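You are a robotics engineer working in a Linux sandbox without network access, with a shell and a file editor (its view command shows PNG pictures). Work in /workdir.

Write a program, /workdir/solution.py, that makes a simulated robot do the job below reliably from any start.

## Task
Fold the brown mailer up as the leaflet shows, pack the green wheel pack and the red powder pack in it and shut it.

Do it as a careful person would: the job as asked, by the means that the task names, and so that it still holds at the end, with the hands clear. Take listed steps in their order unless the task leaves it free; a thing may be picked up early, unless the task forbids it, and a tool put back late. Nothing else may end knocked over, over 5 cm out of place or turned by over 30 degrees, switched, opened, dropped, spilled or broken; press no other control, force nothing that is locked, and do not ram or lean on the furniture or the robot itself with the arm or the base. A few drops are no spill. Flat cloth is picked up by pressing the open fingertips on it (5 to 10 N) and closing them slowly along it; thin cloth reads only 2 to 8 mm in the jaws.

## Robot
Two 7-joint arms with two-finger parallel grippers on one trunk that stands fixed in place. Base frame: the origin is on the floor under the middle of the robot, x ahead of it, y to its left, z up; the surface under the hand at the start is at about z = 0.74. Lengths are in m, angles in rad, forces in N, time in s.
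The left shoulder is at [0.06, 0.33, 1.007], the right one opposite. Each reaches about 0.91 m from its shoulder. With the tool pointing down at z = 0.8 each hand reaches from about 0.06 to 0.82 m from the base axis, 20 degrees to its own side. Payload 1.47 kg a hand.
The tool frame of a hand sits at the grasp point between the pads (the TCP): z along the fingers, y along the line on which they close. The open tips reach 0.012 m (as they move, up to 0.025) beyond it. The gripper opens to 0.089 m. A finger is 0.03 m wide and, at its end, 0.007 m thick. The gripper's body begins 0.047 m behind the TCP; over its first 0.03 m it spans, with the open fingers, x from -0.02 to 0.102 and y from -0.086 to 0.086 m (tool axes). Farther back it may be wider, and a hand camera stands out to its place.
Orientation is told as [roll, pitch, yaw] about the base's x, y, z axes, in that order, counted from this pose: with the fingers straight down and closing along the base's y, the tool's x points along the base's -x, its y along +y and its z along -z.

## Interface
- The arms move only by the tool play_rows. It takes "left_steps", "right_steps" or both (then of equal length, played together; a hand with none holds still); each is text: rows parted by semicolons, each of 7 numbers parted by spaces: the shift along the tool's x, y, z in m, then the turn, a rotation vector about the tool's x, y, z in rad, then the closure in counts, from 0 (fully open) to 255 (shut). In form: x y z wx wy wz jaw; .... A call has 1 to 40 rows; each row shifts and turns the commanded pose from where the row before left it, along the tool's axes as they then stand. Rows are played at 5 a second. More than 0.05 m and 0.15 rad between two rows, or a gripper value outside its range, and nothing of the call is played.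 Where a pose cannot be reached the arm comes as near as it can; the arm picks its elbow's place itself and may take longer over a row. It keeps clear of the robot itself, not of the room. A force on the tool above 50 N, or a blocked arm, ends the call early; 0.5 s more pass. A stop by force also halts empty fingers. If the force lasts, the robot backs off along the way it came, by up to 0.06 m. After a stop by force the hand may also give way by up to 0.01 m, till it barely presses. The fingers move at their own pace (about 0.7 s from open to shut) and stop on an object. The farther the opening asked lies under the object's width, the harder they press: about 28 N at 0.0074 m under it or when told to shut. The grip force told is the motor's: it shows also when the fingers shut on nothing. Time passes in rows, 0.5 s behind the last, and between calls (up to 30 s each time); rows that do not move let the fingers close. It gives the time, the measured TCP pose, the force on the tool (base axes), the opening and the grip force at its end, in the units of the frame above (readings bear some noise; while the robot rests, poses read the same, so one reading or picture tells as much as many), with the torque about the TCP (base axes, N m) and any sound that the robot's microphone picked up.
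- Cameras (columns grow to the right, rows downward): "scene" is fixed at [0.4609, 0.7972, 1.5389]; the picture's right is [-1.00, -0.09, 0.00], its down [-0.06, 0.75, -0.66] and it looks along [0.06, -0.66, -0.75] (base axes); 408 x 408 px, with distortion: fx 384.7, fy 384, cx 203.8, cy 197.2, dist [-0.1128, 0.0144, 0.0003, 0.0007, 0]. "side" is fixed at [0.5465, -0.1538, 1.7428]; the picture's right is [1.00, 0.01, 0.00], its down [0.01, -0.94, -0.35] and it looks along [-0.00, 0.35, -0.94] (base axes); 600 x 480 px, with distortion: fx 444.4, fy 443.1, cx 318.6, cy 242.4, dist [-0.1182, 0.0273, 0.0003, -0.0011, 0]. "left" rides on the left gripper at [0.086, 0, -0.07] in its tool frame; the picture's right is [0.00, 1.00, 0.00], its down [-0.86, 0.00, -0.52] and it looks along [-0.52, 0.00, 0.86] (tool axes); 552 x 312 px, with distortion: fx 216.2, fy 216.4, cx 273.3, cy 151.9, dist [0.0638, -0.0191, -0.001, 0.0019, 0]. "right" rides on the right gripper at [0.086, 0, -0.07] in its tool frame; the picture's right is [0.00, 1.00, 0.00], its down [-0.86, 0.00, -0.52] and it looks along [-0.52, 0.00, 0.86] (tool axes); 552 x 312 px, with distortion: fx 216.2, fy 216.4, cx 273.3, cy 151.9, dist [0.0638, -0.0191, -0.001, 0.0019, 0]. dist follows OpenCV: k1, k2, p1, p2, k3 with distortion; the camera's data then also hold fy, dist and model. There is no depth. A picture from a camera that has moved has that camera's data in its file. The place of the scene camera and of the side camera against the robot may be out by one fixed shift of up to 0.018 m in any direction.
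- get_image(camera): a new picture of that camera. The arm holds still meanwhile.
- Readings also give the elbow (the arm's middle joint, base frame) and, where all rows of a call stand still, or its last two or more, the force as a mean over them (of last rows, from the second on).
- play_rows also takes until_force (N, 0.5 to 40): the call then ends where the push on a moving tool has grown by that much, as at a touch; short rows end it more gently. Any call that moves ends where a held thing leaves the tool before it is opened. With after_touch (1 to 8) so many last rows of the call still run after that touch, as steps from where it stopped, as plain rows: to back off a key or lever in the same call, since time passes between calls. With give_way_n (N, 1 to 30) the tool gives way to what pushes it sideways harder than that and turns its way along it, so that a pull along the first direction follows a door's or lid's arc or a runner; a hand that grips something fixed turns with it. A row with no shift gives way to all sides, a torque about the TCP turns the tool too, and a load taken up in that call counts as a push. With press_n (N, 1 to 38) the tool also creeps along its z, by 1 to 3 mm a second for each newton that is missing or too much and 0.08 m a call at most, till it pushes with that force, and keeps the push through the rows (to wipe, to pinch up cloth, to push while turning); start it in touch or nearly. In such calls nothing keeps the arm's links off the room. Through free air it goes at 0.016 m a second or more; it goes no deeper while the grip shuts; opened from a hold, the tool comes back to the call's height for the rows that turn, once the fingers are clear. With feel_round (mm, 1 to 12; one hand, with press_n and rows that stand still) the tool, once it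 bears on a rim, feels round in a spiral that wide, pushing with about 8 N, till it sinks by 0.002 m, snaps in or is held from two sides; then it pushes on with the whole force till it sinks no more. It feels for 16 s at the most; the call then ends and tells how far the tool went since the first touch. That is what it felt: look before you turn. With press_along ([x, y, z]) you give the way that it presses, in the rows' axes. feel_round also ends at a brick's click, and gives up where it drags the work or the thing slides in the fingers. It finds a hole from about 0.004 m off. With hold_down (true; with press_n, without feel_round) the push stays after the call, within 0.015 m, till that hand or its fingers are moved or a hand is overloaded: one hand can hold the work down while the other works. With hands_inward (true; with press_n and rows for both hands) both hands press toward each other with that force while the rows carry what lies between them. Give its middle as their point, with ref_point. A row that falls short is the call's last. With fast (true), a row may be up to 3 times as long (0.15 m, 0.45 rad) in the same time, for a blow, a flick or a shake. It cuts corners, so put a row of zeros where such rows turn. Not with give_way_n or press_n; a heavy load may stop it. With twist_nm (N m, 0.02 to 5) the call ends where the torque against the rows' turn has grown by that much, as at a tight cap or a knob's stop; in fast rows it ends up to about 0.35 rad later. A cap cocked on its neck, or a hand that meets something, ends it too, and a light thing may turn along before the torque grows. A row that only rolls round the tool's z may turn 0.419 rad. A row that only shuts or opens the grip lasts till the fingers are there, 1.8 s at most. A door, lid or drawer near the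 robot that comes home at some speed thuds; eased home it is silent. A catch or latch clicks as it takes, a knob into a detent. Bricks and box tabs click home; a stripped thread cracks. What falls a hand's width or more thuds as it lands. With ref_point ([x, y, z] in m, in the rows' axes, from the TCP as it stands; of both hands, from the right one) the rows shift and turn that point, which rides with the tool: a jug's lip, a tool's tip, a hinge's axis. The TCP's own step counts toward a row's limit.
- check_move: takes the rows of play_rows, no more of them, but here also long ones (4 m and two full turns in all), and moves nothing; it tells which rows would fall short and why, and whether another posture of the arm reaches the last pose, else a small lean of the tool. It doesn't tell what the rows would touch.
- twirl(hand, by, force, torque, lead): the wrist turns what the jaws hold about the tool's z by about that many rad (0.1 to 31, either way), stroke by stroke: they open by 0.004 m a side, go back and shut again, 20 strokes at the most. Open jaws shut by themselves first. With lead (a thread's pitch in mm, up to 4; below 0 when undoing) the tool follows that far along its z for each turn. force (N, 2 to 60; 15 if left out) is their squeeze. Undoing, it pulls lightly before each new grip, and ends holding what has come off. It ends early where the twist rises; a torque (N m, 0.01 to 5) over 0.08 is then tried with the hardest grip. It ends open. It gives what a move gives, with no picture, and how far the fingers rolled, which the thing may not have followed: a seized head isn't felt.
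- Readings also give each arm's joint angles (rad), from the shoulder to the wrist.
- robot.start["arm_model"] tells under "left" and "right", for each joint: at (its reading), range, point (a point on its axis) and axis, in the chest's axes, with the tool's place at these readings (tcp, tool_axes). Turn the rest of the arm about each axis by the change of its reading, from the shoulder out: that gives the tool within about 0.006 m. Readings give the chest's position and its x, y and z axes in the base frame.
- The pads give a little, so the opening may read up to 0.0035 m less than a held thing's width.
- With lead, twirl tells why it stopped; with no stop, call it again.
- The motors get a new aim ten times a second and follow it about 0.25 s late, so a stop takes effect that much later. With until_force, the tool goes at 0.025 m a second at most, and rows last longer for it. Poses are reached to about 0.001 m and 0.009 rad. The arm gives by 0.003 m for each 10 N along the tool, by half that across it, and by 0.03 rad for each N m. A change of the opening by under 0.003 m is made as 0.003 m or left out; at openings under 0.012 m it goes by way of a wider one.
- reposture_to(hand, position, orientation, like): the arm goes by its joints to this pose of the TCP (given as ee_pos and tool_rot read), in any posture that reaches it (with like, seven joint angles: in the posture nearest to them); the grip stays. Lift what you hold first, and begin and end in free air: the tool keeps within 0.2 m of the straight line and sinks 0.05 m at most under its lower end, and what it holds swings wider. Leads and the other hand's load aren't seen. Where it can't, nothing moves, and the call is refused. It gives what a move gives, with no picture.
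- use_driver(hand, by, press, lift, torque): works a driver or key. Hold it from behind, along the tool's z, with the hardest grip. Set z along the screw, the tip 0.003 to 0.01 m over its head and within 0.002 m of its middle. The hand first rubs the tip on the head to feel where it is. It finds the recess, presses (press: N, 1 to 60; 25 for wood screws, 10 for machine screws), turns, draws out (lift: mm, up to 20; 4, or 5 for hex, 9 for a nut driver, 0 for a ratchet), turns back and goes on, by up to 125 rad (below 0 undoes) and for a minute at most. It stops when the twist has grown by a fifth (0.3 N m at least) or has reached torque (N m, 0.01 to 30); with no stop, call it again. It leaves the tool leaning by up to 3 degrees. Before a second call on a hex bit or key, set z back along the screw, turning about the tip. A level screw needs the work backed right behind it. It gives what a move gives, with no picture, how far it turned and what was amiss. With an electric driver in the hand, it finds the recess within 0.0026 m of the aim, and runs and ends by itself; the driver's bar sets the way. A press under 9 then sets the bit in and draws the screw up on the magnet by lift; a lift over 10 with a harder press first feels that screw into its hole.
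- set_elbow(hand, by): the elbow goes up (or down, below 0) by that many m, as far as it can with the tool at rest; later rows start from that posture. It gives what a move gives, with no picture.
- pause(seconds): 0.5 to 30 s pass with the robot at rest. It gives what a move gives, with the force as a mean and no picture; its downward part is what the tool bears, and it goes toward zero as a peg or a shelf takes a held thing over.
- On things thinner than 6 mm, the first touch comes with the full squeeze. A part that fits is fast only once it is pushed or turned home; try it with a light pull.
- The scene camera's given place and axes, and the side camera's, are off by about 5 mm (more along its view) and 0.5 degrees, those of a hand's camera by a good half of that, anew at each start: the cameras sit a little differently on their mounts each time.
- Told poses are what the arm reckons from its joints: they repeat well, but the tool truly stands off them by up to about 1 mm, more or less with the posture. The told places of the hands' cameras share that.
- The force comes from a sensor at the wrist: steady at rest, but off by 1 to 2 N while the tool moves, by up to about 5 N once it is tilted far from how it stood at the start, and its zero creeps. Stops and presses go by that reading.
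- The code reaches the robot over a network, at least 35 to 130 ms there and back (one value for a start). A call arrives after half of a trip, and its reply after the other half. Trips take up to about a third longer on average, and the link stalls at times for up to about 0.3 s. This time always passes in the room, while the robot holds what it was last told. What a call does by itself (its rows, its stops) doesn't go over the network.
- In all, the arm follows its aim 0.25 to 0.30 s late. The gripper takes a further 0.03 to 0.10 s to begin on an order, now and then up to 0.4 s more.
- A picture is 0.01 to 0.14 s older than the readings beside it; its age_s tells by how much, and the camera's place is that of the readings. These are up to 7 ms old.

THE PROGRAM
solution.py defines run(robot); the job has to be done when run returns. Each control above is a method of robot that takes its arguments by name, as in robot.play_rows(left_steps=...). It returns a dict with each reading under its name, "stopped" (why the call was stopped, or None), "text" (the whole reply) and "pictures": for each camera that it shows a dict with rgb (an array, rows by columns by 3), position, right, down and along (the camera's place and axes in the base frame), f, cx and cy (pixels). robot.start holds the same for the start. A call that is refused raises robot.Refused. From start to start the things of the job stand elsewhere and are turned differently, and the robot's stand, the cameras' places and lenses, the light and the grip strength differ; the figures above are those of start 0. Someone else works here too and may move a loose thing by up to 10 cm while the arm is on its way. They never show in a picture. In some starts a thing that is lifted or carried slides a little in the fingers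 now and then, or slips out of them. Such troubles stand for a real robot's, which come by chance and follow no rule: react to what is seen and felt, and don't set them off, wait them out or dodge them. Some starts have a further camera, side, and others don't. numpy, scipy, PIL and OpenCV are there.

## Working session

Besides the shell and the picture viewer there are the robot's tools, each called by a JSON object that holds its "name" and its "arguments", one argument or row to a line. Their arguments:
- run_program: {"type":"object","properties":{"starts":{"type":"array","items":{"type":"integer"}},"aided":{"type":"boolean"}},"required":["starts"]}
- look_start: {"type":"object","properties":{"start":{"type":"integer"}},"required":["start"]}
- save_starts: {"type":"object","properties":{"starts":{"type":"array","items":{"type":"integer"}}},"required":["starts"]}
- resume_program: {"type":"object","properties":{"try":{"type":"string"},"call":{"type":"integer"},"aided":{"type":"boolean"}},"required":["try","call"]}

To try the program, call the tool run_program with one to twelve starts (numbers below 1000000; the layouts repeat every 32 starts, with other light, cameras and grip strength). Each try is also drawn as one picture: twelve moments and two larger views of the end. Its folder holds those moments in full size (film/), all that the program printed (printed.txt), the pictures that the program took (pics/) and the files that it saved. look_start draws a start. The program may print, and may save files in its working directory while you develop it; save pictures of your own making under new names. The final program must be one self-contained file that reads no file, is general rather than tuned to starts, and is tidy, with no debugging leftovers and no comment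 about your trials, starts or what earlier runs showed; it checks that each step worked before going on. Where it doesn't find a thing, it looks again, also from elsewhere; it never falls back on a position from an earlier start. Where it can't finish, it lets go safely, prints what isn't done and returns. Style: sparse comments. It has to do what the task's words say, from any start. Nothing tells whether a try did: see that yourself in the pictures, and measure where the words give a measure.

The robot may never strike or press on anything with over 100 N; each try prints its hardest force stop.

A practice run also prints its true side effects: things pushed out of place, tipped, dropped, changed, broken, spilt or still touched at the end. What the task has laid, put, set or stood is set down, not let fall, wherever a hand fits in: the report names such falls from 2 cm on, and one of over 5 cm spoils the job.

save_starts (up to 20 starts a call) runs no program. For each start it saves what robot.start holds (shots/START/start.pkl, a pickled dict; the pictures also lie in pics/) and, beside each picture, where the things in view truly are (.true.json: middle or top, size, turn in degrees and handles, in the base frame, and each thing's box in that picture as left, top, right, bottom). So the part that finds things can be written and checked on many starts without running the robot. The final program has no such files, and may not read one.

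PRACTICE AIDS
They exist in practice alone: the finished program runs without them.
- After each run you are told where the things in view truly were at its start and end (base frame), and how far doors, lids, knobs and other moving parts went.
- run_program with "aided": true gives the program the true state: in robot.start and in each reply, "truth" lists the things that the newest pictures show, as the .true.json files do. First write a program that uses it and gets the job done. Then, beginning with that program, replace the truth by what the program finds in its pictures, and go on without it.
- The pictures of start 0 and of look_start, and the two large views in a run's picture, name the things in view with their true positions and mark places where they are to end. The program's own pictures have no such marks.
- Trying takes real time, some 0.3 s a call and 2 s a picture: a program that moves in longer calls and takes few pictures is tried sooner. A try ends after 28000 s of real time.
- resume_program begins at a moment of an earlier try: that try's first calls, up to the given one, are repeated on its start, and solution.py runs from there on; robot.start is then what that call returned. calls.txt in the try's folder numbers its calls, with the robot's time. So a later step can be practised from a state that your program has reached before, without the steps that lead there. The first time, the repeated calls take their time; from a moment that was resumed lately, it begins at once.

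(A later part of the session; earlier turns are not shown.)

View /workdir/v/side0.png

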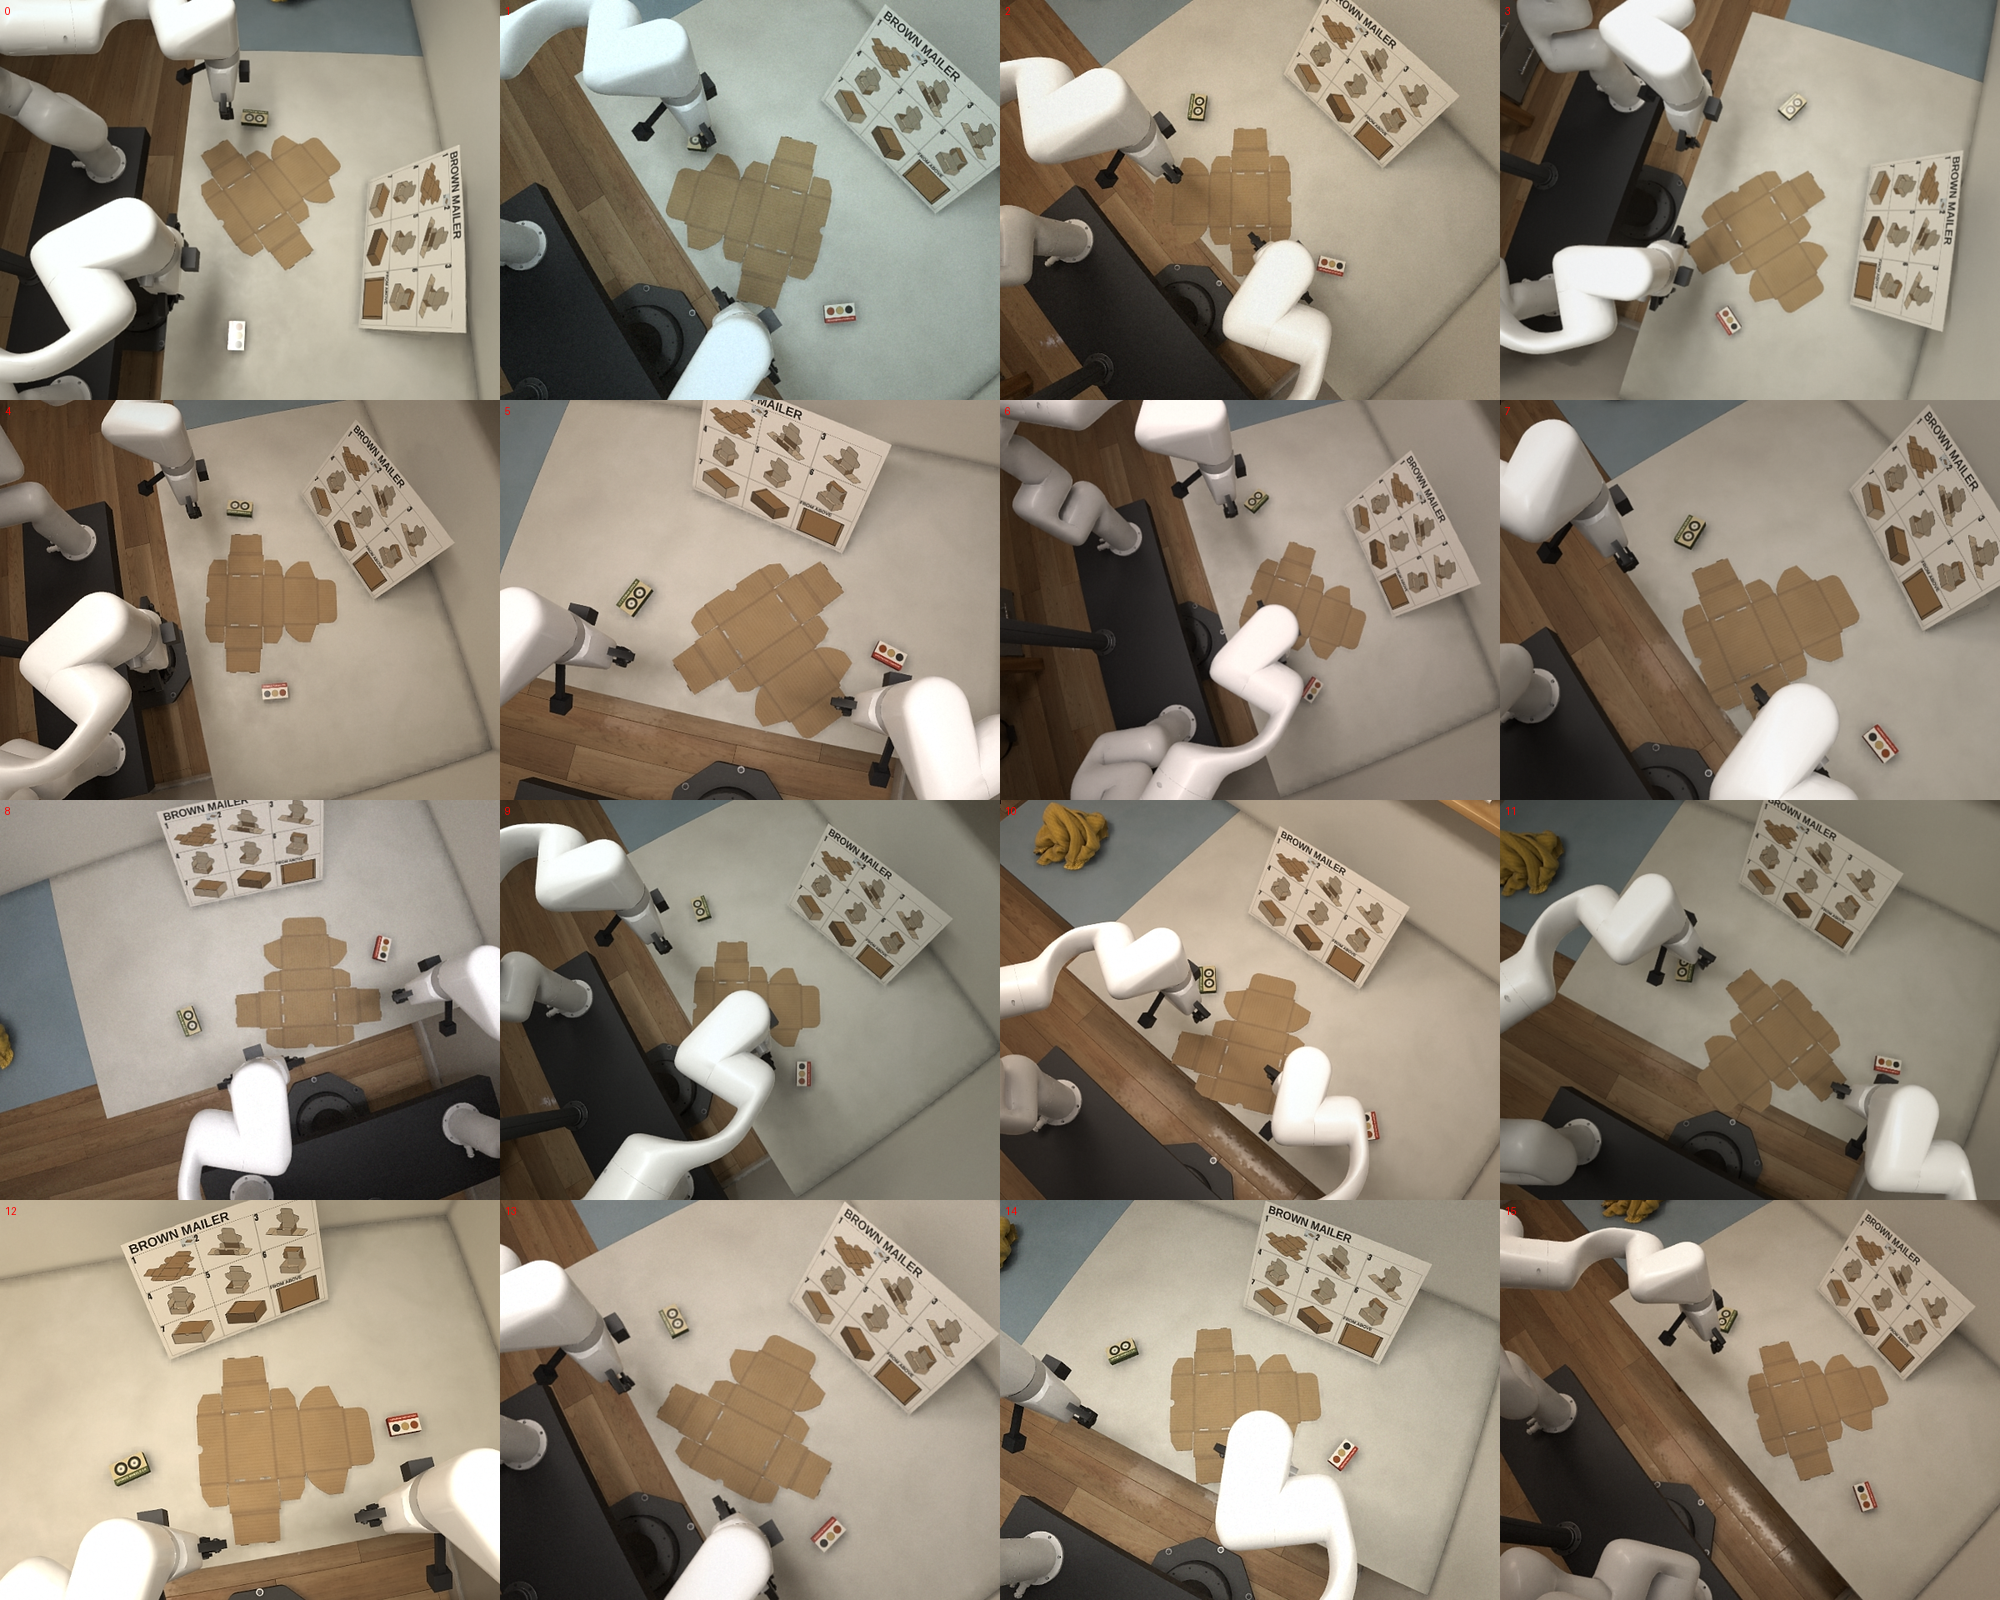

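View /workdir/v/side1.png

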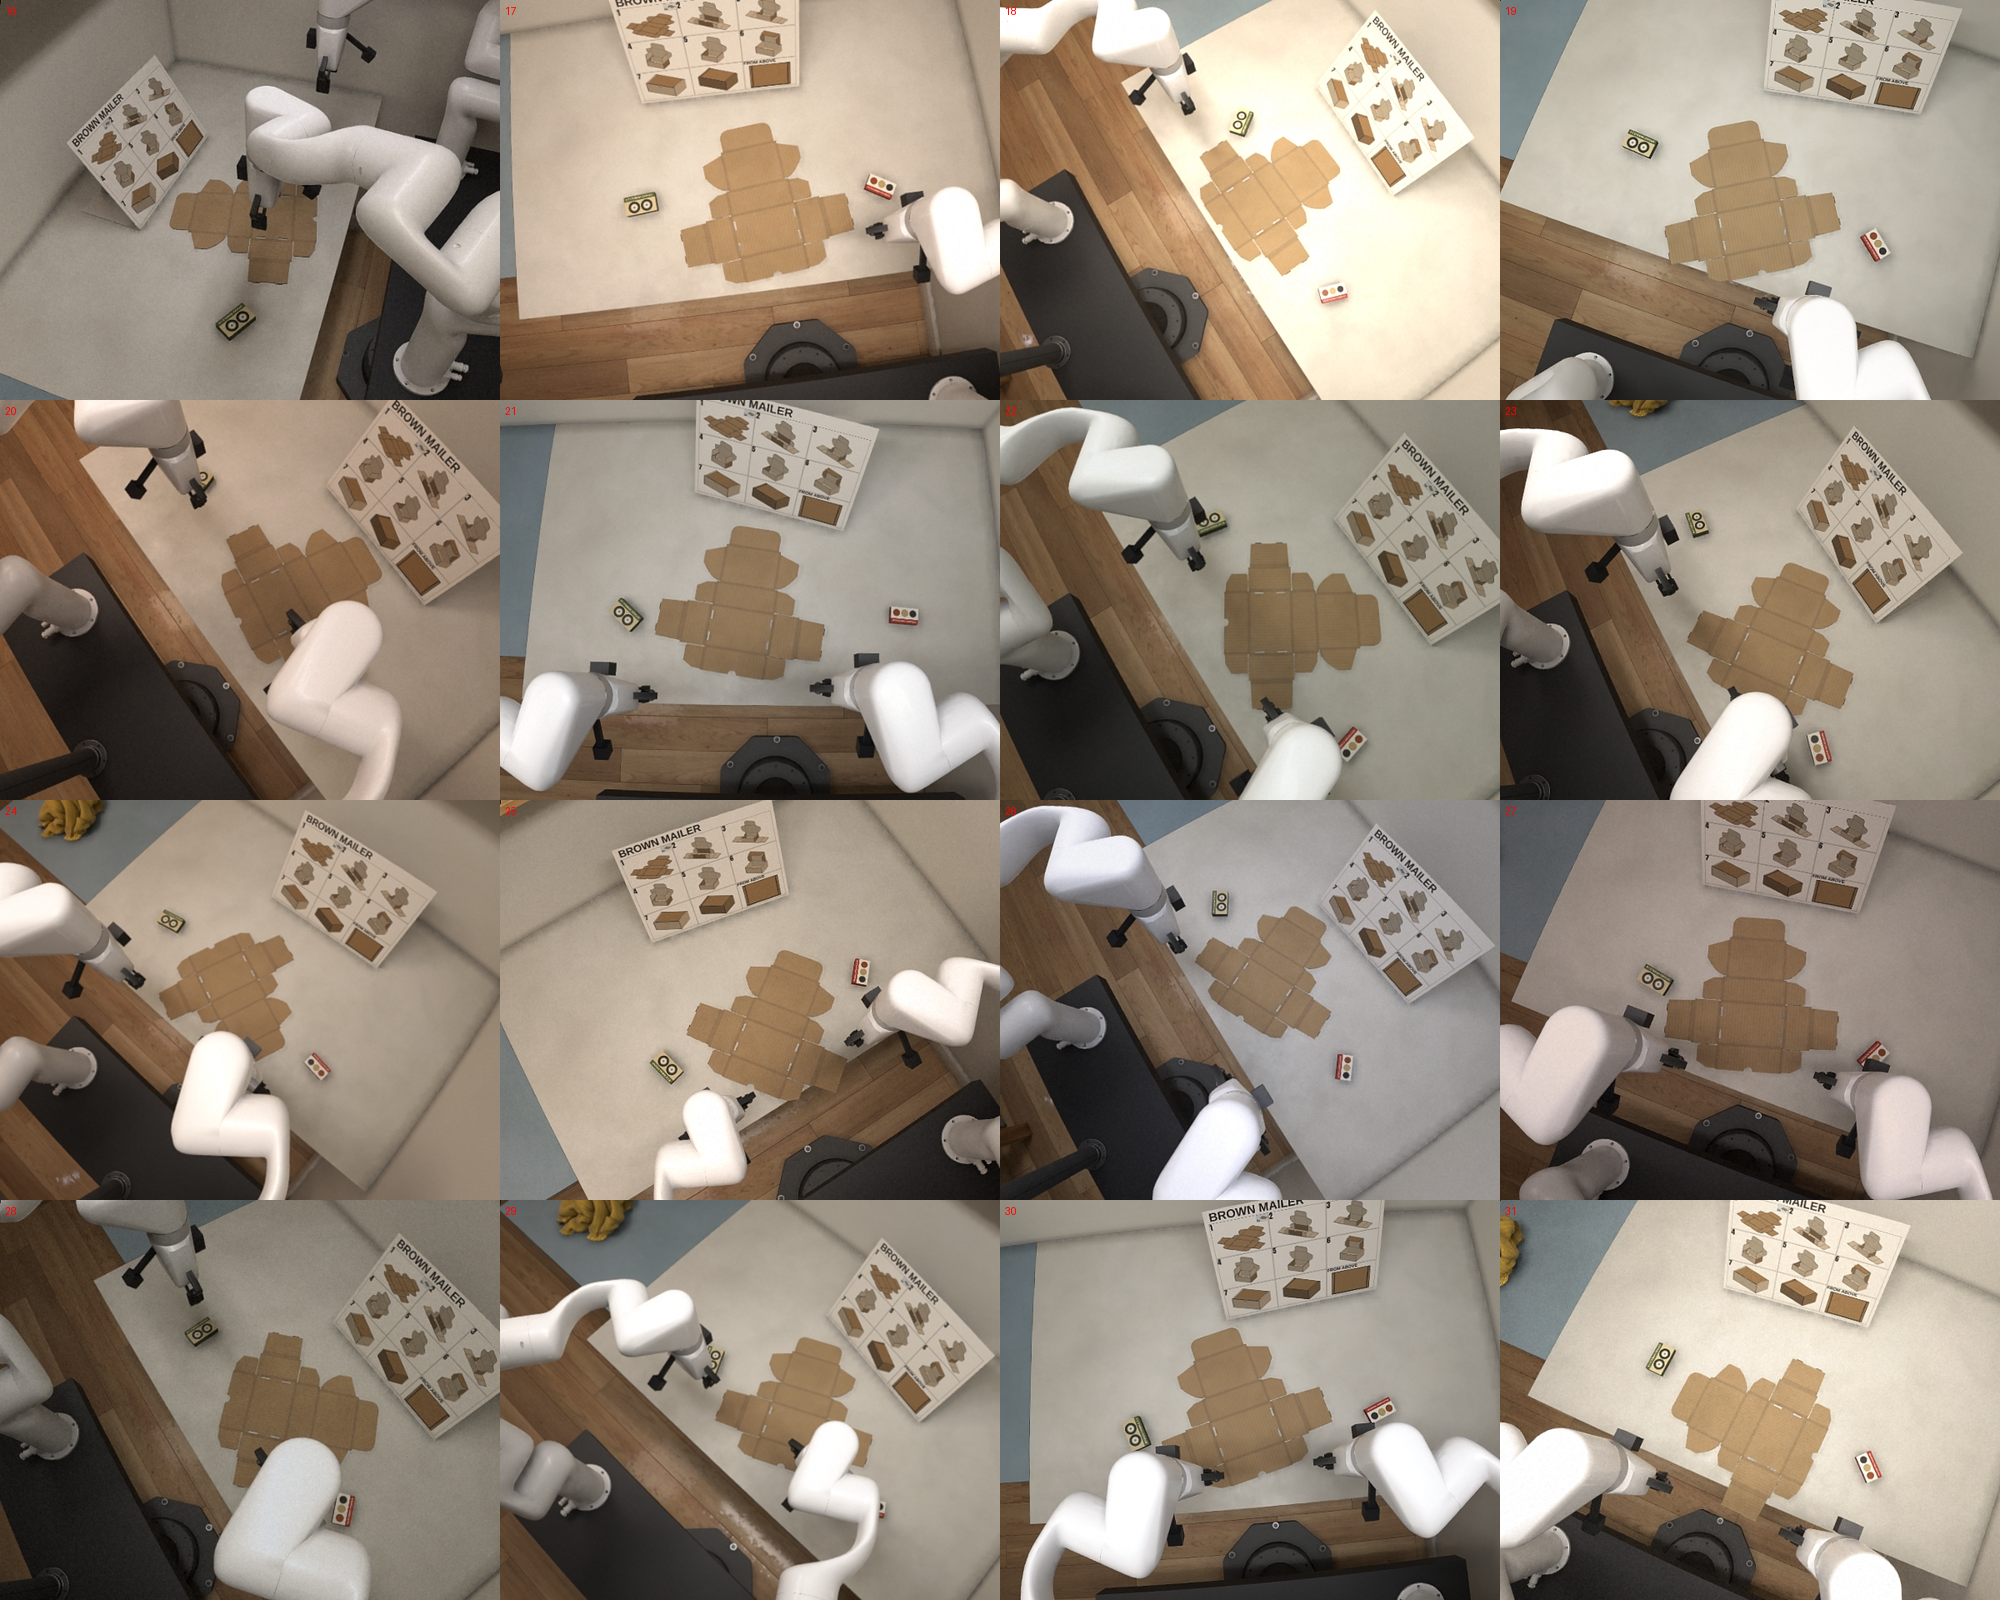

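```bash
cd /workdir; cat > geo.py <<'E'
import json,glob,pickle,numpy as np
from collections import defaultdict
A=defaultdict(lambda: defaultdict(list))
poses={}
for s in range(32):
    T={}
    for f in glob.glob(f'shots/{s}/pics/*.true.json'):
        for t in json.load(open(f))['things']: T[t['name']]=t
    m=T['brown mailer']
    c=np.array(m['centre'])
    # refine yaw from far parts
    far=[n for n in ['brown mailer tuck flap','brown mailer lid'] if n in T]
    v=np.array(T[far[0]]['centre'])-np.array(T['brown mailer front wall']['centre']) if 'brown mailer front wall' in T else np.array(T[far[0]]['centre'])-c
    yaw=np.arctan2(v[1],v[0])-np.pi/2
    poses[s]=(c[0],c[1],yaw)
    R=np.array([[np.cos(yaw),-np.sin(yaw),0],[np.sin(yaw),np.cos(yaw),0],[0,0,1]])
    for n,t in T.items():
        if 'mailer' not in n: continue
        for k in ['centre','pivot','top']:
            if k in t: A[n][k].append(R.T@(np.array(t[k])-c))
        if 'handles' in t: A[n]['h'].append(R.T@(np.array(t['handles'][0])-c))
        if 'axis' in t: A[n]['axis'].append(R.T@np.array(t['axis'])/1000)
        if 'now' in t: A[n]['now'].append(np.array([t['now']]+t['shut_open'])/1000)
np.set_printoptions(precision=1,suppress=True)
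for n in sorted(A):
    print(n,{k:(np.mean(v,0)*1000,len(v)) for k,v in A[n].items()})
pickle.dump(poses,open('poses.pkl','wb'))
print({s:round(np.degrees(p[2]),1) for s,p in poses.items()})
E
python3 geo.py
```

```text
Traceback (most recent call last):
  File "/workdir/geo.py", line 13, in <module>
    v=np.array(T[far[0]]['centre'])-np.array(T['brown mailer front wall']['centre']) if 'brown mailer front wall' in T else np.array(T[far[0]]['centre'])-c
                 ~~~^^^
IndexError: list index out of range
```

```bash
cd /workdir; sed -i "s/    far=.*/    far=[n for n in ['brown mailer tuck flap','brown mailer lid','brown mailer back wall'] if n in T]/; s/^    v=np.array(T\[far\[0\]\].*/    if not far: print(s,list(T)); poses[s]=(c[0],c[1],np.radians(m['yaw'])); continue\n&/" geo.py; python3 geo.py
```

```text
7 ['brown mailer', 'green wheel pack', 'brown mailer inside', 'red powder pack', 'brown mailer right inner wall', 'brown mailer right wall top', 'brown mailer left front ear', 'brown mailer right outer wall', 'brown mailer right front ear', 'brown mailer left inner wall', 'brown mailer left wall top', 'brown mailer right back ear', 'brown mailer left outer wall', 'brown mailer front wall', 'brown mailer right lid wing', 'brown mailer left back ear']
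11 ['brown mailer', 'green wheel pack', 'brown mailer inside', 'red powder pack', 'brown mailer left inner wall', 'brown mailer left wall top', 'brown mailer left outer wall', 'brown mailer right inner wall', 'brown mailer right wall top', 'brown mailer left back ear', 'brown mailer left front ear', 'brown mailer right back ear', 'brown mailer right outer wall', 'brown mailer right lid wing', 'brown mailer left lid wing', 'brown mailer right front ear']
19 ['brown mailer', 'green wheel pack', 'brown mailer inside', 'red powder pack', 'brown mailer right front ear', 'brown mailer front wall', 'brown mailer left front ear', 'brown mailer right outer wall', 'brown mailer right wall top', 'brown mailer right inner wall', 'brown mailer left outer wall', 'brown mailer left wall top']
22 ['brown mailer', 'green wheel pack', 'brown mailer inside', 'red powder pack', 'brown mailer left front ear', 'brown mailer front wall', 'brown mailer left outer wall', 'brown mailer right inner wall', 'brown mailer left wall top', 'brown mailer left inner wall', 'brown mailer right wall top', 'brown mailer right outer wall', 'brown mailer right front ear', 'brown mailer right back ear', 'brown mailer left back ear', 'brown mailer right lid wing']
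28 ['brown mailer', 'green wheel pack', 'brown mailer inside', 'red powder pack', 'brown mailer left front ear', 'brown mailer front wall', 'brown mailer right inner wall', 'brown mailer right wall top', 'brown mailer left outer wall', 'brown mailer left wall top', 'brown mailer right back ear', 'brown mailer left inner wall', 'brown mailer right outer wall', 'brown mailer right lid wing', 'brown mailer right front ear', 'brown mailer left back ear']
29 ['brown mailer', 'green wheel pack', 'brown mailer inside', 'red powder pack', 'brown mailer left inner wall', 'brown mailer left wall top', 'brown mailer right front ear', 'brown mailer left outer wall', 'brown mailer front wall', 'brown mailer left front ear', 'brown mailer left back ear', 'brown mailer right outer wall', 'brown mailer right wall top', 'brown mailer right inner wall', 'brown mailer left lid wing', 'brown mailer right back ear']
brown mailer {'centre': (array([0., 0., 0.]), 26)}
brown mailer back wall {'centre': (array([ 0.2, 85.7,  0. ]), 26), 'pivot': (array([ 0.1, 53.9,  0. ]), 26), 'axis': (array([ 1., -0.,  0.]), 26), 'now': (array([ 0., 90.,  0.]), 26)}
brown mailer front wall {'centre': (array([  0.1, -85.2,   0. ]), 24), 'pivot': (array([  0., -54.,   0.]), 24), 'axis': (array([-1.,  0.,  0.]), 24), 'now': (array([ 0., 90.,  0.]), 24)}
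brown mailer inside {'top': (array([0.1, 4. , 2. ]), 26)}
brown mailer left back ear {'centre': (array([-103.5,   84.2,    0. ]), 18), 'pivot': (array([-79.6,  86.4,   0. ]), 18), 'h': (array([-121.7,   80.3,    0. ]), 18), 'axis': (array([0., 1., 0.]), 18), 'now': (array([ 0., 90.,  0.]), 18)}
brown mailer left front ear {'centre': (array([-103.7,  -84. ,    0. ]), 23), 'pivot': (array([-79.8, -86.2,   0. ]), 23), 'h': (array([-121.9,  -80.2,    0. ]), 23), 'axis': (array([0., 1., 0.]), 23), 'now': (array([ 0., 90.,  0.]), 23)}
brown mailer left inner wall {'centre': (array([-183.9,    0.1,    0. ]), 18), 'pivot': (array([-152.8,    0.1,    0. ]), 18), 'h': (array([-207.5,    0.3,    0. ]), 18), 'axis': (array([0., 1., 0.]), 18), 'now': (array([ 0., 90.,  0.]), 18)}
brown mailer left lid wing {'centre': (array([-94.9, 169.7,   0. ]), 16), 'pivot': (array([-71.7, 167.8,   0. ]), 16), 'h': (array([-117.5,  180.4,    0. ]), 16), 'axis': (array([0., 1., 0.]), 16), 'now': (array([ 0., 90.,  0.]), 16)}
brown mailer left outer wall {'centre': (array([-115. ,    0.1,    0. ]), 23), 'pivot': (array([-83.2,  -0. ,   0. ]), 23), 'axis': (array([0., 1., 0.]), 23), 'now': (array([ 0., 90.,  0.]), 23)}
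brown mailer left wall top {'centre': (array([-149.8,    0.3,    0. ]), 19), 'pivot': (array([-146.2,    0.1,    0. ]), 19), 'axis': (array([0., 1., 0.]), 19), 'now': (array([ 0., 90.,  0.]), 19)}
brown mailer lid {'centre': (array([  0.2, 169.7,   0. ]), 14), 'pivot': (array([  0.3, 117.1,   0. ]), 14), 'axis': (array([ 1., -0.,  0.]), 14), 'now': (array([ 0., 90.,  0.]), 14)}
brown mailer right back ear {'centre': (array([103.9,  83.9,   0. ]), 18), 'pivot': (array([80.1, 86.2,  0. ]), 18), 'h': (array([122.1,  80.1,   0. ]), 18), 'axis': (array([-0., -1.,  0.]), 18), 'now': (array([ 0., 90.,  0.]), 18)}
brown mailer right front ear {'centre': (array([103.7, -84.2,   0. ]), 23), 'pivot': (array([ 79.9, -86.4,   0. ]), 23), 'h': (array([121.9, -80.4,   0. ]), 23), 'axis': (array([-0., -1.,  0.]), 23), 'now': (array([ 0., 90.,  0.]), 23)}
brown mailer right inner wall {'centre': (array([184.2,  -0.4,   0. ]), 19), 'pivot': (array([153.1,  -0.3,   0. ]), 19), 'h': (array([207.5,  -0.2,   0. ]), 19), 'axis': (array([-0., -1.,  0.]), 19), 'now': (array([ 0., 90.,  0.]), 19)}
brown mailer right lid wing {'centre': (array([ 95.4, 169.6,   0. ]), 13), 'pivot': (array([ 72.3, 167.8,   0. ]), 13), 'h': (array([118.3, 180.1,   0. ]), 13), 'axis': (array([-0., -1.,  0.]), 13), 'now': (array([ 0., 90.,  0.]), 13)}
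brown mailer right outer wall {'centre': (array([115.2,  -0.1,   0. ]), 22), 'pivot': (array([83.5, -0.1,  0. ]), 22), 'axis': (array([-0., -1.,  0.]), 22), 'now': (array([ 0., 90.,  0.]), 22)}
brown mailer right wall top {'centre': (array([149.9,  -0.2,   0. ]), 22), 'pivot': (array([146.4,  -0.3,   0. ]), 22), 'axis': (array([-0., -1.,  0.]), 22), 'now': (array([ 0., 90.,  0.]), 22)}
brown mailer tuck flap {'centre': (array([  0.2, 249.7,   0. ]), 9), 'pivot': (array([  0.4, 221.9,   0. ]), 9), 'h': (array([  0.4, 269.8,   0. ]), 9), 'axis': (array([ 1., -0.,  0.]), 9), 'now': (array([ 0., 90.,  0.]), 9)}
{0: np.float64(-53.5), 1: np.float64(40.3), 2: np.float64(48.9), 3: np.float64(-130.4), 4: np.float64(-104.3), 5: np.float64(-223.2), 6: np.float64(-129.1), 7: np.float64(-103.0), 8: np.float64(-105.3), 9: np.float64(-122.3), 10: np.float64(-64.3), 11: np.float64(66.0), 12: np.float64(-184.5), 13: np.float64(-58.5), 14: np.float64(-150.8), 15: np.float64(-114.5), 16: np.float64(-76.8), 17: np.float64(-84.4), 18: np.float64(-88.4), 19: np.float64(-60.0), 20: np.float64(-100.5), 21: np.float64(-98.4), 22: np.float64(-123.0), 23: np.float64(-54.3), 24: np.float64(-202.3), 25: np.float64(-143.3), 26: np.float64(-65.9), 27: np.float64(-73.7), 28: np.float64(-135.0), 29: np.float64(-65.0), 30: np.float64(-75.5), 31: np.float64(-2.6)}
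```

```bash
cd /workdir; cat > camlib.py <<'E'
import numpy as np, cv2
def project(cam,P):
    P=np.asarray(P,float)
    d=P-np.asarray(cam['position'])
    x=d@np.asarray(cam['right']); y=d@np.asarray(cam['down']); z=d@np.asarray(cam['along'])
    z=np.maximum(z,1e-6)
    x=x/z;y=y/z
    k1,k2,p1,p2,k3=cam.get('dist',[0]*5)
    r2=x*x+y*y
    g=1+k1*r2+k2*r2*r2+k3*r2**3
    u=x*g+2*p1*x*y+p2*(r2+2*x*x); v=y*g+p1*(r2+2*y*y)+2*p2*x*y
    u=np.where(r2>2.6,1e3,u)
    return np.stack([cam['f']*u+cam['cx'],cam.get('fy',cam['f'])*v+cam['cy']],-1)
def ortho(cam,pose,xs,ys,z):
    X,Y=np.meshgrid(xs,ys)
    c,s=np.cos(pose[2]),np.sin(pose[2])
    P=np.stack([pose[0]+c*X-s*Y,pose[1]+s*X+c*Y,np.full_like(X,z)],-1)
    uv=project(cam,P).astype(np.float32)
    return cv2.remap(cam['rgb'],uv[...,0],uv[...,1],cv2.INTER_CUBIC)
E
cat > rect.py <<'E'
import pickle,numpy as np,cv2
from camlib import *
poses=pickle.load(open('poses.pkl','rb'))
xs=np.arange(-0.25,0.25,0.0004);ys=np.arange(0.31,-0.15,-0.0004)
acc=[];ref=None
for s in [21,0,4,8,12,13,17,18,19,26,27,3,15,23,30,31,1,5]:
    d=pickle.load(open(f'shots/{s}/start.pkl','rb'))
    o=ortho(d['pictures']['side'],poses[s],xs,ys,0.743).astype(np.float32)
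    b=(o[...,0]-o[...,2])/(o.sum(-1)+1)
    b=cv2.GaussianBlur(b,(0,0),2)
    if ref is None: ref=b; M=np.eye(2,3,dtype=np.float32)
    else:
        M=np.eye(2,3,dtype=np.float32)
        mask=cv2.dilate((ref>0.12).astype(np.uint8),np.ones((41,41),np.uint8))
        try: cc,M=cv2.findTransformECC(ref,b,M,cv2.MOTION_EUCLIDEAN,(3,200,1e-6),mask,15)
        except Exception as e: print('fail');continue
        print(s,round(cc,3),M[:,2]*0.4,np.degrees(M[1,0]))
    o=cv2.warpAffine(o,M,o.shape[1::-1],flags=cv2.INTER_LINEAR+cv2.WARP_INVERSE_MAP)
    acc.append(o/np.median(o[600:900,500:750],axis=(0,1))*np.array([170,130,85]))
m=np.median(acc,0)
m=np.clip(m,0,255).astype(np.uint8)
cv2.imwrite('v/templ.png',m[...,::-1])
E
python3 rect.py
```

```text
0 0.992 [-7.8797693  4.2484384] -0.11065872
4 0.994 [ 1.5320859 10.855757 ] 0.10402259
8 0.991 [11.040776  5.737974] -0.3658096
12 0.987 [7.1808367 5.5268483] -0.15113904
13 0.983 [11.274452  -1.6928276] -0.010136444
17 0.994 [0.7303075 3.3397453] -0.13875145
18 0.993 [-4.382492   9.7039385] -0.09625664
19 0.924 [ 5.4337516 -5.2365375] -0.08164841
26 0.992 [-5.2665734 -4.6673007] -0.15066597
27 0.989 [0.04821853 0.77832824] -0.19304328
3 0.983 [ 2.548374 12.431362] -0.44231513
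15 0.992 [ 0.27251384 -2.4855611 ] -0.033229314
23 0.814 [3.152882 4.67256 ] -0.09977061
30 0.814 [7.2042403 4.2123775] 0.051626313
31 0.878 [3.6847305 4.6079206] -0.13891008
1 0.983 [17.782234  -0.4852808] -0.0035170377
5 0.945 [ 4.743276 14.229759] -0.38448834
```

View /workdir/v/templ.png

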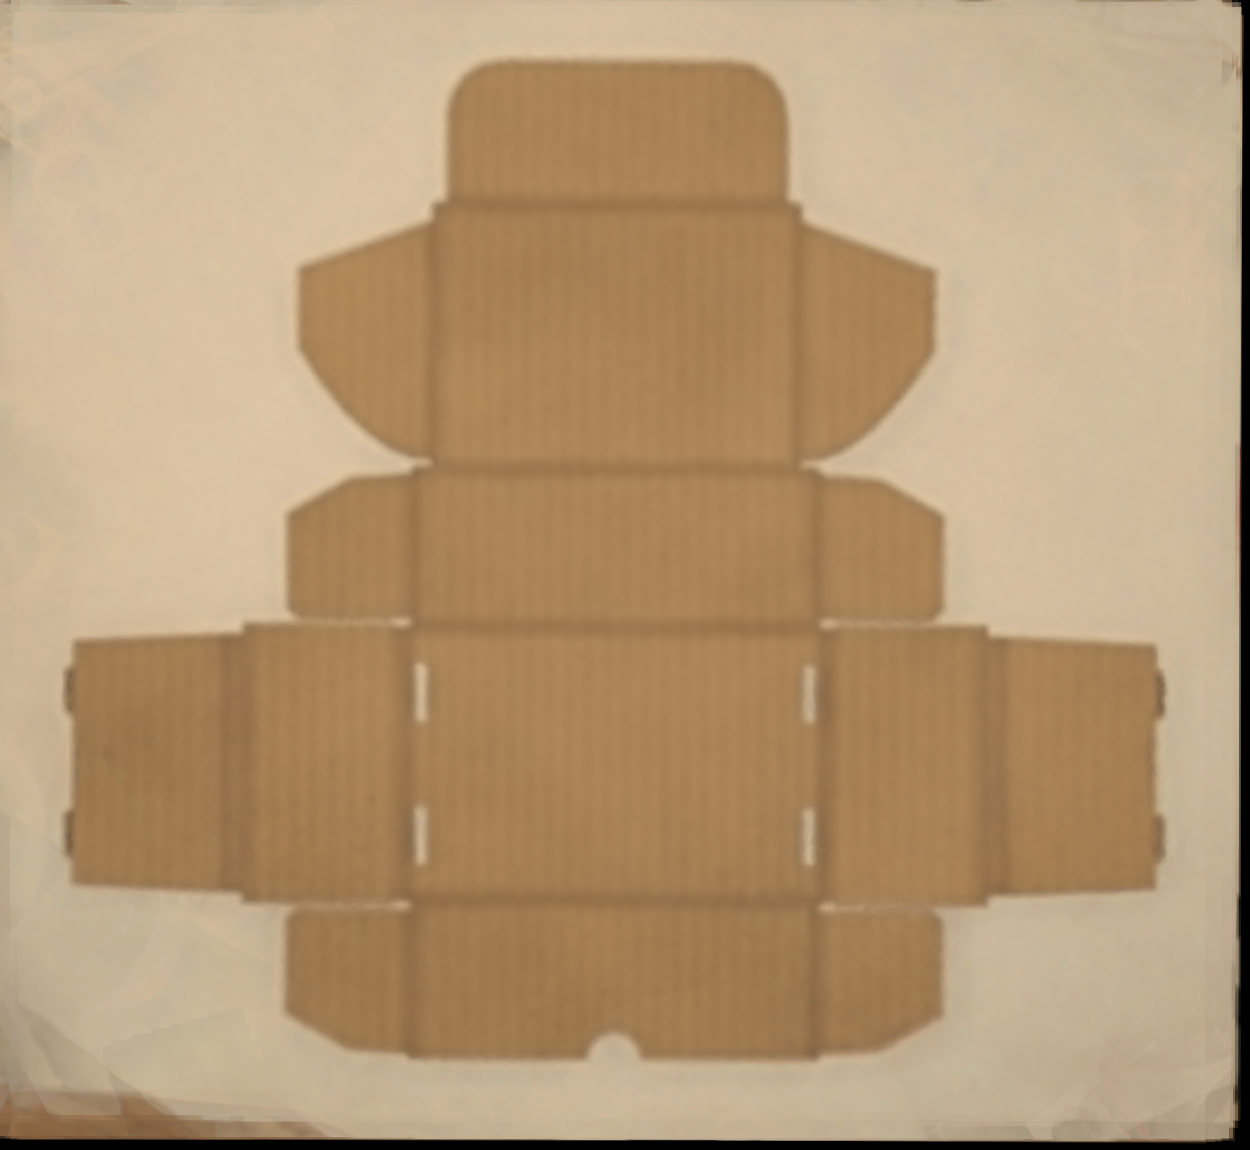

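```bash
cd /workdir; mkdir -p exp; cat > lib0.py <<'E'
import numpy as np, cv2, pickle, os, time
from scipy.spatial.transform import Rotation as Rot

R0 = np.diag([-1.0, 1.0, -1.0])
HANDS = ("left", "right")
np.set_printoptions(precision=4, suppress=True, linewidth=200)

def unit(v):
    v = np.asarray(v, float)
    return v / np.linalg.norm(v)

def rpy_to_R(rpy):
    return Rot.from_euler("xyz", rpy).as_matrix() @ R0

def R_to_rpy(R):
    return Rot.from_matrix(R @ R0.T).as_euler("xyz")

def frame(z, x):
    z = unit(z); x = np.asarray(x, float); x = unit(x - z * (x @ z))
    return np.column_stack([x, np.cross(z, x), z])

def rot(axis, a):
    return Rot.from_rotvec(unit(axis) * a).as_matrix()

class Arms:
    def __init__(self, robot):
        self.robot = robot
        self.last = robot.start
        self.cmd = {h: self.pose(h) for h in HANDS}
        self.jaw = {h: int(np.clip(255 * (1 - self.last[h + "_grip_width"] / 0.0888), 0, 255)) for h in HANDS}
    def pose(self, h):
        return np.array(self.last[h + "_ee_pos"], float), rpy_to_R(self.last[h + "_tool_rot"])
    def force(self, h):
        return np.array(self.last[h + "_force"], float)
    def dense(self, h, way, step, turn):
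        p, R = self.cmd[h]; j = self.jaw[h]; out = []
        for w in way:
            q, S = np.asarray(w[0], float), (w[1] if w[1] is not None else R)
            j = w[2] if len(w) > 2 and w[2] is not None else j
            rv = Rot.from_matrix(R.T @ S).as_rotvec()
            n = max(1, int(np.ceil(np.linalg.norm(q - p) / step - 1e-6)), int(np.ceil(np.linalg.norm(rv) / turn - 1e-6)))
            for i in range(1, n + 1):
                out.append((p + (q - p) * i / n, R @ Rot.from_rotvec(rv * i / n).as_matrix(), j))
            p, R = q, S
        return out
    def text(self, h, pts):
        p, R = self.cmd[h]; rows = []
        for q, S, j in pts:
            d = R.T @ (q - p); w = Rot.from_matrix(R.T @ S).as_rotvec()
            rows.append(" ".join("%.6f" % v for v in (*d, *w)) + " %d" % j)
            p, R = q, S
        return "; ".join(rows)
    def go(self, left=None, right=None, step=0.04, turn=0.14, **kw):
        ways = {h: self.dense(h, w, step, turn) for h, w in (("left", left), ("right", right)) if w}
        n = max(len(w) for w in ways.values())
        for w in ways.values():
            w += [w[-1]] * (n - len(w))
        for i in range(0, n, 40):
            r = self.robot.play_rows(**{h + "_steps": self.text(h, w[i:i + 40]) for h, w in ways.items()}, **kw)
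            self.last = r
            for h, w in ways.items():
                q, S, j = w[i:i + 40][-1]
                self.cmd[h] = (q, S); self.jaw[h] = j
            if r["stopped"] or "press_n" in kw:
                for h in ways: self.cmd[h] = self.pose(h)
            if r["stopped"]:
                print("  stopped:", r["stopped"])
                break
        return r
    def show(self, tag=""):
        s = "%s t=%.1f" % (tag, self.last["t"])
        for h in HANDS:
            p, R = self.pose(h); q, S = self.cmd[h]
            s += " | %s p=%s e=%s a=%.3f F=%s w=%.4f" % (h[0], p, np.round((p - q) * 1000, 1), Rot.from_matrix(R.T @ S).magnitude(), np.round(self.force(h), 1), self.last[h + "_grip_width"])
        print(s)
    def pic(self, cam):
        r = self.robot.get_image(camera=cam)
        self.lastpic = r
        return r["pictures"][cam]
E
cat > exp/e1.py <<'E'
def run(robot):
    A = Arms(robot)
    print(os.getcwd(), os.listdir('.'), [k for k in robot.start], [m for m in dir(robot) if not m.startswith('_')])
    print(robot.start.get('truth'))
    t0=time.time()
    # leaflet
    R = frame([0.35,0,-1],[-1,0,0])
    r=A.go(left=[([0.55,0.45,1.0],R0)], right=[([0.70,0.04,1.02],R,0)])
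    print(r['text'], list(r), list(r['pictures']), time.time()-t0)
    A.show()
    A.pic('right'); print(A.lastpic['text'], list(A.lastpic), time.time()-t0)
    R = frame([0.6,0,-1],[-1,0,0])
    A.go(right=[([0.80,0.12,0.93],R,0)]); A.show(); A.pic('right')
    A.go(right=[([0.80,-0.02,0.93],R,0)]); A.show(); A.pic('right')
    A.go(right=[([0.45,-0.1,1.0],R0,0)]); A.show()
    # gripper seen from the other hand
    RL = frame([0,0,-1],[-1,0,0])
    cam_dir=np.array([0,1.,0])
    RR = frame([0,0.86,-0.52],[0,-0.52,-0.86])
    RR = frame([0,0.86,0.0],[0,0,1])
    A.go(left=[([0.55,0.15,0.90],RL,255)], right=[([0.55,-0.02,0.95],RR,0)]); A.show(); A.pic('right')
    RL2 = rot([0,0,1],-np.pi/2)@RL
    A.go(left=[([0.55,0.15,0.90],RL2,255)]); A.show(); A.pic('right')
    A.go(left=[([0.55,0.15,0.90],RL2,128)]*3); A.show(); A.pic('right')
    A.go(left=[([0.55,0.15,0.90],RL2,0)]*3); A.show(); A.pic('right')
    A.pic('scene');A.pic('side')
    print(time.time()-t0)
E
cat > mk.sh <<'E'
#!/bin/bash
cat "$@" > /workdir/solution.py
E
chmod +x mk.sh; ./mk.sh lib0.py exp/e1.py
```

```text
(no output)
```

{"name": "run_program", "arguments": {
  "starts": [21],
  "aided": true
}}

```text
start 21: the program ran to its end; ended at 19 s after 17 calls; force stops 0; side effects: none; picture: runs/003_start21/film.png
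truly, at the start (base frame, m): brown mailer middle [0.587, 0.112, 0.741], turned -99.0 degrees; green wheel pack middle [0.621, 0.408, 0.75], turned 48.0 degrees; brown mailer inside top [0.591, 0.112, 0.743], turned -99.0 degrees; red powder pack middle [0.626, -0.313, 0.749], turned -95.0 degrees; brown mailer left front ear middle [0.519, 0.227, 0.741], turned to -0.0 degrees (shut 90.0, open 0.0); brown mailer left inner wall middle [0.614, 0.294, 0.741], turned to 0.0 degrees (shut 90.0, open 0.0); brown mailer left wall top middle [0.609, 0.261, 0.741], turned to 0.0 degrees (shut 90.0, open 0.0); brown mailer right inner wall middle [0.559, -0.07, 0.741], turned to 0.0 degrees (shut 90.0, open 0.0); brown mailer left outer wall middle [0.604, 0.226, 0.741], turned to -0.0 degrees (shut 90.0, open 0.0); brown mailer front wall middle [0.502, 0.125, 0.741], turned to 0.0 degrees (shut 90.0, open 0.0); brown mailer right wall top middle [0.564, -0.036, 0.741], turned to 0.0 degrees (shut 90.0, open 0.0); brown mailer right front ear middle [0.488, 0.022, 0.741], turned to -0.0 degrees (shut 90.0, open 0.0); brown mailer right outer wall middle [0.569, -0.001, 0.741], turned to -0.0 degrees (shut 90.0, open 0.0); brown mailer right back ear middle [0.654, -0.003, 0.741], turned to 0.0 degrees (shut 90.0, open 0.0); brown mailer left back ear middle [0.685, 0.202, 0.741], turned to 0.0 degrees (shut 90.0, open 0.0); brown mailer back wall middle [0.671, 0.1, 0.741], turned to -0.0 degrees (shut 90.0, open 0.0)
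truly, at the end (base frame, m): brown mailer middle [0.587, 0.112, 0.741], turned -99.0 degrees; green wheel pack middle [0.621, 0.408, 0.75], turned 48.0 degrees; brown mailer inside top [0.591, 0.112, 0.743], turned -99.0 degrees; red powder pack middle [0.626, -0.313, 0.749], turned -95.0 degrees; brown mailer front wall middle [0.502, 0.125, 0.741], turned to 0.0 degrees (shut 90.0, open 0.0); brown mailer left front ear middle [0.519, 0.227, 0.741], turned to -0.0 degrees (shut 90.0, open 0.0); brown mailer left outer wall middle [0.604, 0.226, 0.741], turned to -0.0 degrees (shut 90.0, open 0.0); brown mailer left wall top middle [0.609, 0.261, 0.741], turned to 0.0 degrees (shut 90.0, open 0.0); brown mailer back wall middle [0.671, 0.1, 0.741], turned to -0.0 degrees (shut 90.0, open 0.0); brown mailer right front ear middle [0.488, 0.022, 0.741], turned to -0.0 degrees (shut 90.0, open 0.0); brown mailer left back ear middle [0.685, 0.202, 0.741], turned to 0.0 degrees (shut 90.0, open 0.0); brown mailer right outer wall middle [0.569, -0.001, 0.741], turned to -0.0 degrees (shut 90.0, open 0.0); brown mailer left inner wall middle [0.614, 0.294, 0.741], turned to 0.0 degrees (shut 90.0, open 0.0); brown mailer right back ear middle [0.654, -0.003, 0.741], turned to 0.0 degrees (shut 90.0, open 0.0); brown mailer right wall top middle [0.564, -0.036, 0.741], turned to 0.0 degrees (shut 90.0, open 0.0); brown mailer lid middle [0.754, 0.087, 0.741], turned to -0.0 degrees (shut 90.0, open 0.0)
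truly, parts that move: brown mailer left front ear turns from 90 (shut) to 0 (open) degrees: -0 at the start, -0 to -0 on the way, -0 at the end; brown mailer left inner wall turns from 90 (shut) to 0 (open) degrees: 0 at the start, 0 to 0 on the way, 0 at the end; brown mailer left wall top turns from 90 (shut) to 0 (open) degrees: 0 at the start, 0 to 0 on the way, 0 at the end; brown mailer right inner wall turns from 90 (shut) to 0 (open) degrees: 0 at the start, 0 to 0 on the way, 0 at the end; brown mailer left outer wall turns from 90 (shut) to 0 (open) degrees: -0 at the start, -0 to -0 on the way, -0 at the end; brown mailer front wall turns from 90 (shut) to 0 (open) degrees: 0 at the start, 0 to 0 on the way, 0 at the end; brown mailer right wall top turns from 90 (shut) to 0 (open) degrees: 0 at the start, 0 to 0 on the way, 0 at the end; brown mailer right front ear turns from 90 (shut) to 0 (open) degrees: -0 at the start, -0 to -0 on the way, -0 at the end
t_tool_rot: [0.0, -0.339, 0.002]
right_force: [0.0, -0.2, 0.1]
right_ft_torque: [0.04, 0.01, 0.02]
right_grip_width: 0.0887
right_finger_force: 0.1
right_joint angles: [0.621, 0.834, -0.101, 0.766, -0.11, 1.257, -2.56]
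right_elbow: [0.268, -0.187, 1.1649]
left joints allow a turn about the tool's z of: [0.349, -6.283]
right joints allow a turn about the tool's z of: [5.76, -0.524]
chest position: [0.0002, 0.0001, 1.0073]
chest axes: [[1.0, 0.0, 0.0], [0.0, 1.0, 0.0], [0.0, 0.0, 1.0]] ['stopped', 'text', 't', 'left_ee_pos', 'left_tool_rot', 'left_force', 'left_ft_torque', 'left_grip_width', 'left_finger_force', 'left_joint angles', 'left_elbow', 'right_ee_pos', 'right_tool_rot', 'right_force', 'right_ft_torque', 'right_grip_width', 'right_finger_force', 'right_joint angles', 'right_elbow', "left joints allow a turn about the tool's z of", "right joints allow a turn about the tool's z of", 'chest position', 'chest axes', 'truth', 'pictures'] [] 2.389846086502075
 t=3.0 | l p=[0.5501 0.4499 0.9997] e=[ 0.1 -0.1 -0.3] a=0.002 F=[-0.1 -0.2  0.6] w=0.0887 | r p=[0.7001 0.0399 1.021 ] e=[ 0.1 -0.1  1. ] a=0.003 F=[ 0.  -0.2  0.1] w=0.0887
taken ['stopped', 'text', 'taken', 'truth', 'pictures'] 2.8993263244628906
 t=4.2 | l p=[0.55   0.4499 0.9996] e=[ 0.  -0.1 -0.4] a=0.002 F=[-0.1 -0.4  0.3] w=0.0887 | r p=[0.7249 0.0594 0.9971] e=[-75.1 -60.6  67.1] a=0.151 F=[ 0.2 -0.1  0. ] w=0.0887
 t=6.5 | l p=[0.55   0.45   0.9996] e=[ 0.   0.  -0.4] a=0.002 F=[0.  0.2 0.7] w=0.0887 | r p=[ 0.7251 -0.0789  0.9966] e=[-74.9 -58.9  66.6] a=0.151 F=[-0.1  0.1  0.2] w=0.0887
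 t=9.3 | l p=[0.55   0.4498 0.9997] e=[ 0.  -0.2 -0.3] a=0.002 F=[ 0.2 -0.2  0.5] w=0.0887 | r p=[ 0.3892 -0.1595  1.1184] e=[-60.8 -59.5 118.4] a=0.146 F=[0.1 0.1 0.4] w=0.0887
 t=12.8 | l p=[0.5503 0.1503 0.9003] e=[0.3 0.3 0.3] a=0.004 F=[0.  0.  0.7] w=0.0000 | r p=[ 0.4815 -0.0796  1.0539] e=[-68.5 -59.6 103.9] a=0.152 F=[ 0.3 -0.2  0.4] w=0.0887
 t=15.3 | l p=[0.5498 0.1504 0.8984] e=[-0.2  0.4 -1.6] a=0.500 F=[-0.5 -0.3  0.2] w=0.0000 | r p=[ 0.4811 -0.0793  1.0532] e=[-68.9 -59.3 103.2] a=0.150 F=[ 0.  -0.2  0. ] w=0.0887
 t=16.9 | l p=[0.5502 0.151  0.8991] e=[ 0.2  1.  -0.9] a=0.500 F=[-0.2 -0.2  0.3] w=0.0439 | r p=[ 0.481  -0.0796  1.0532] e=[-69.  -59.6 103.2] a=0.150 F=[ 0.  -0.1  0. ] w=0.0887
 t=18.7 | l p=[0.5502 0.151  0.8991] e=[ 0.2  1.  -0.9] a=0.500 F=[-0.2 -0.1  0.1] w=0.0887 | r p=[ 0.481  -0.0796  1.0532] e=[-69.  -59.6 103.2] a=0.150 F=[ 0.  -0.1  0. ] w=0.0887
21.463229656219482
```

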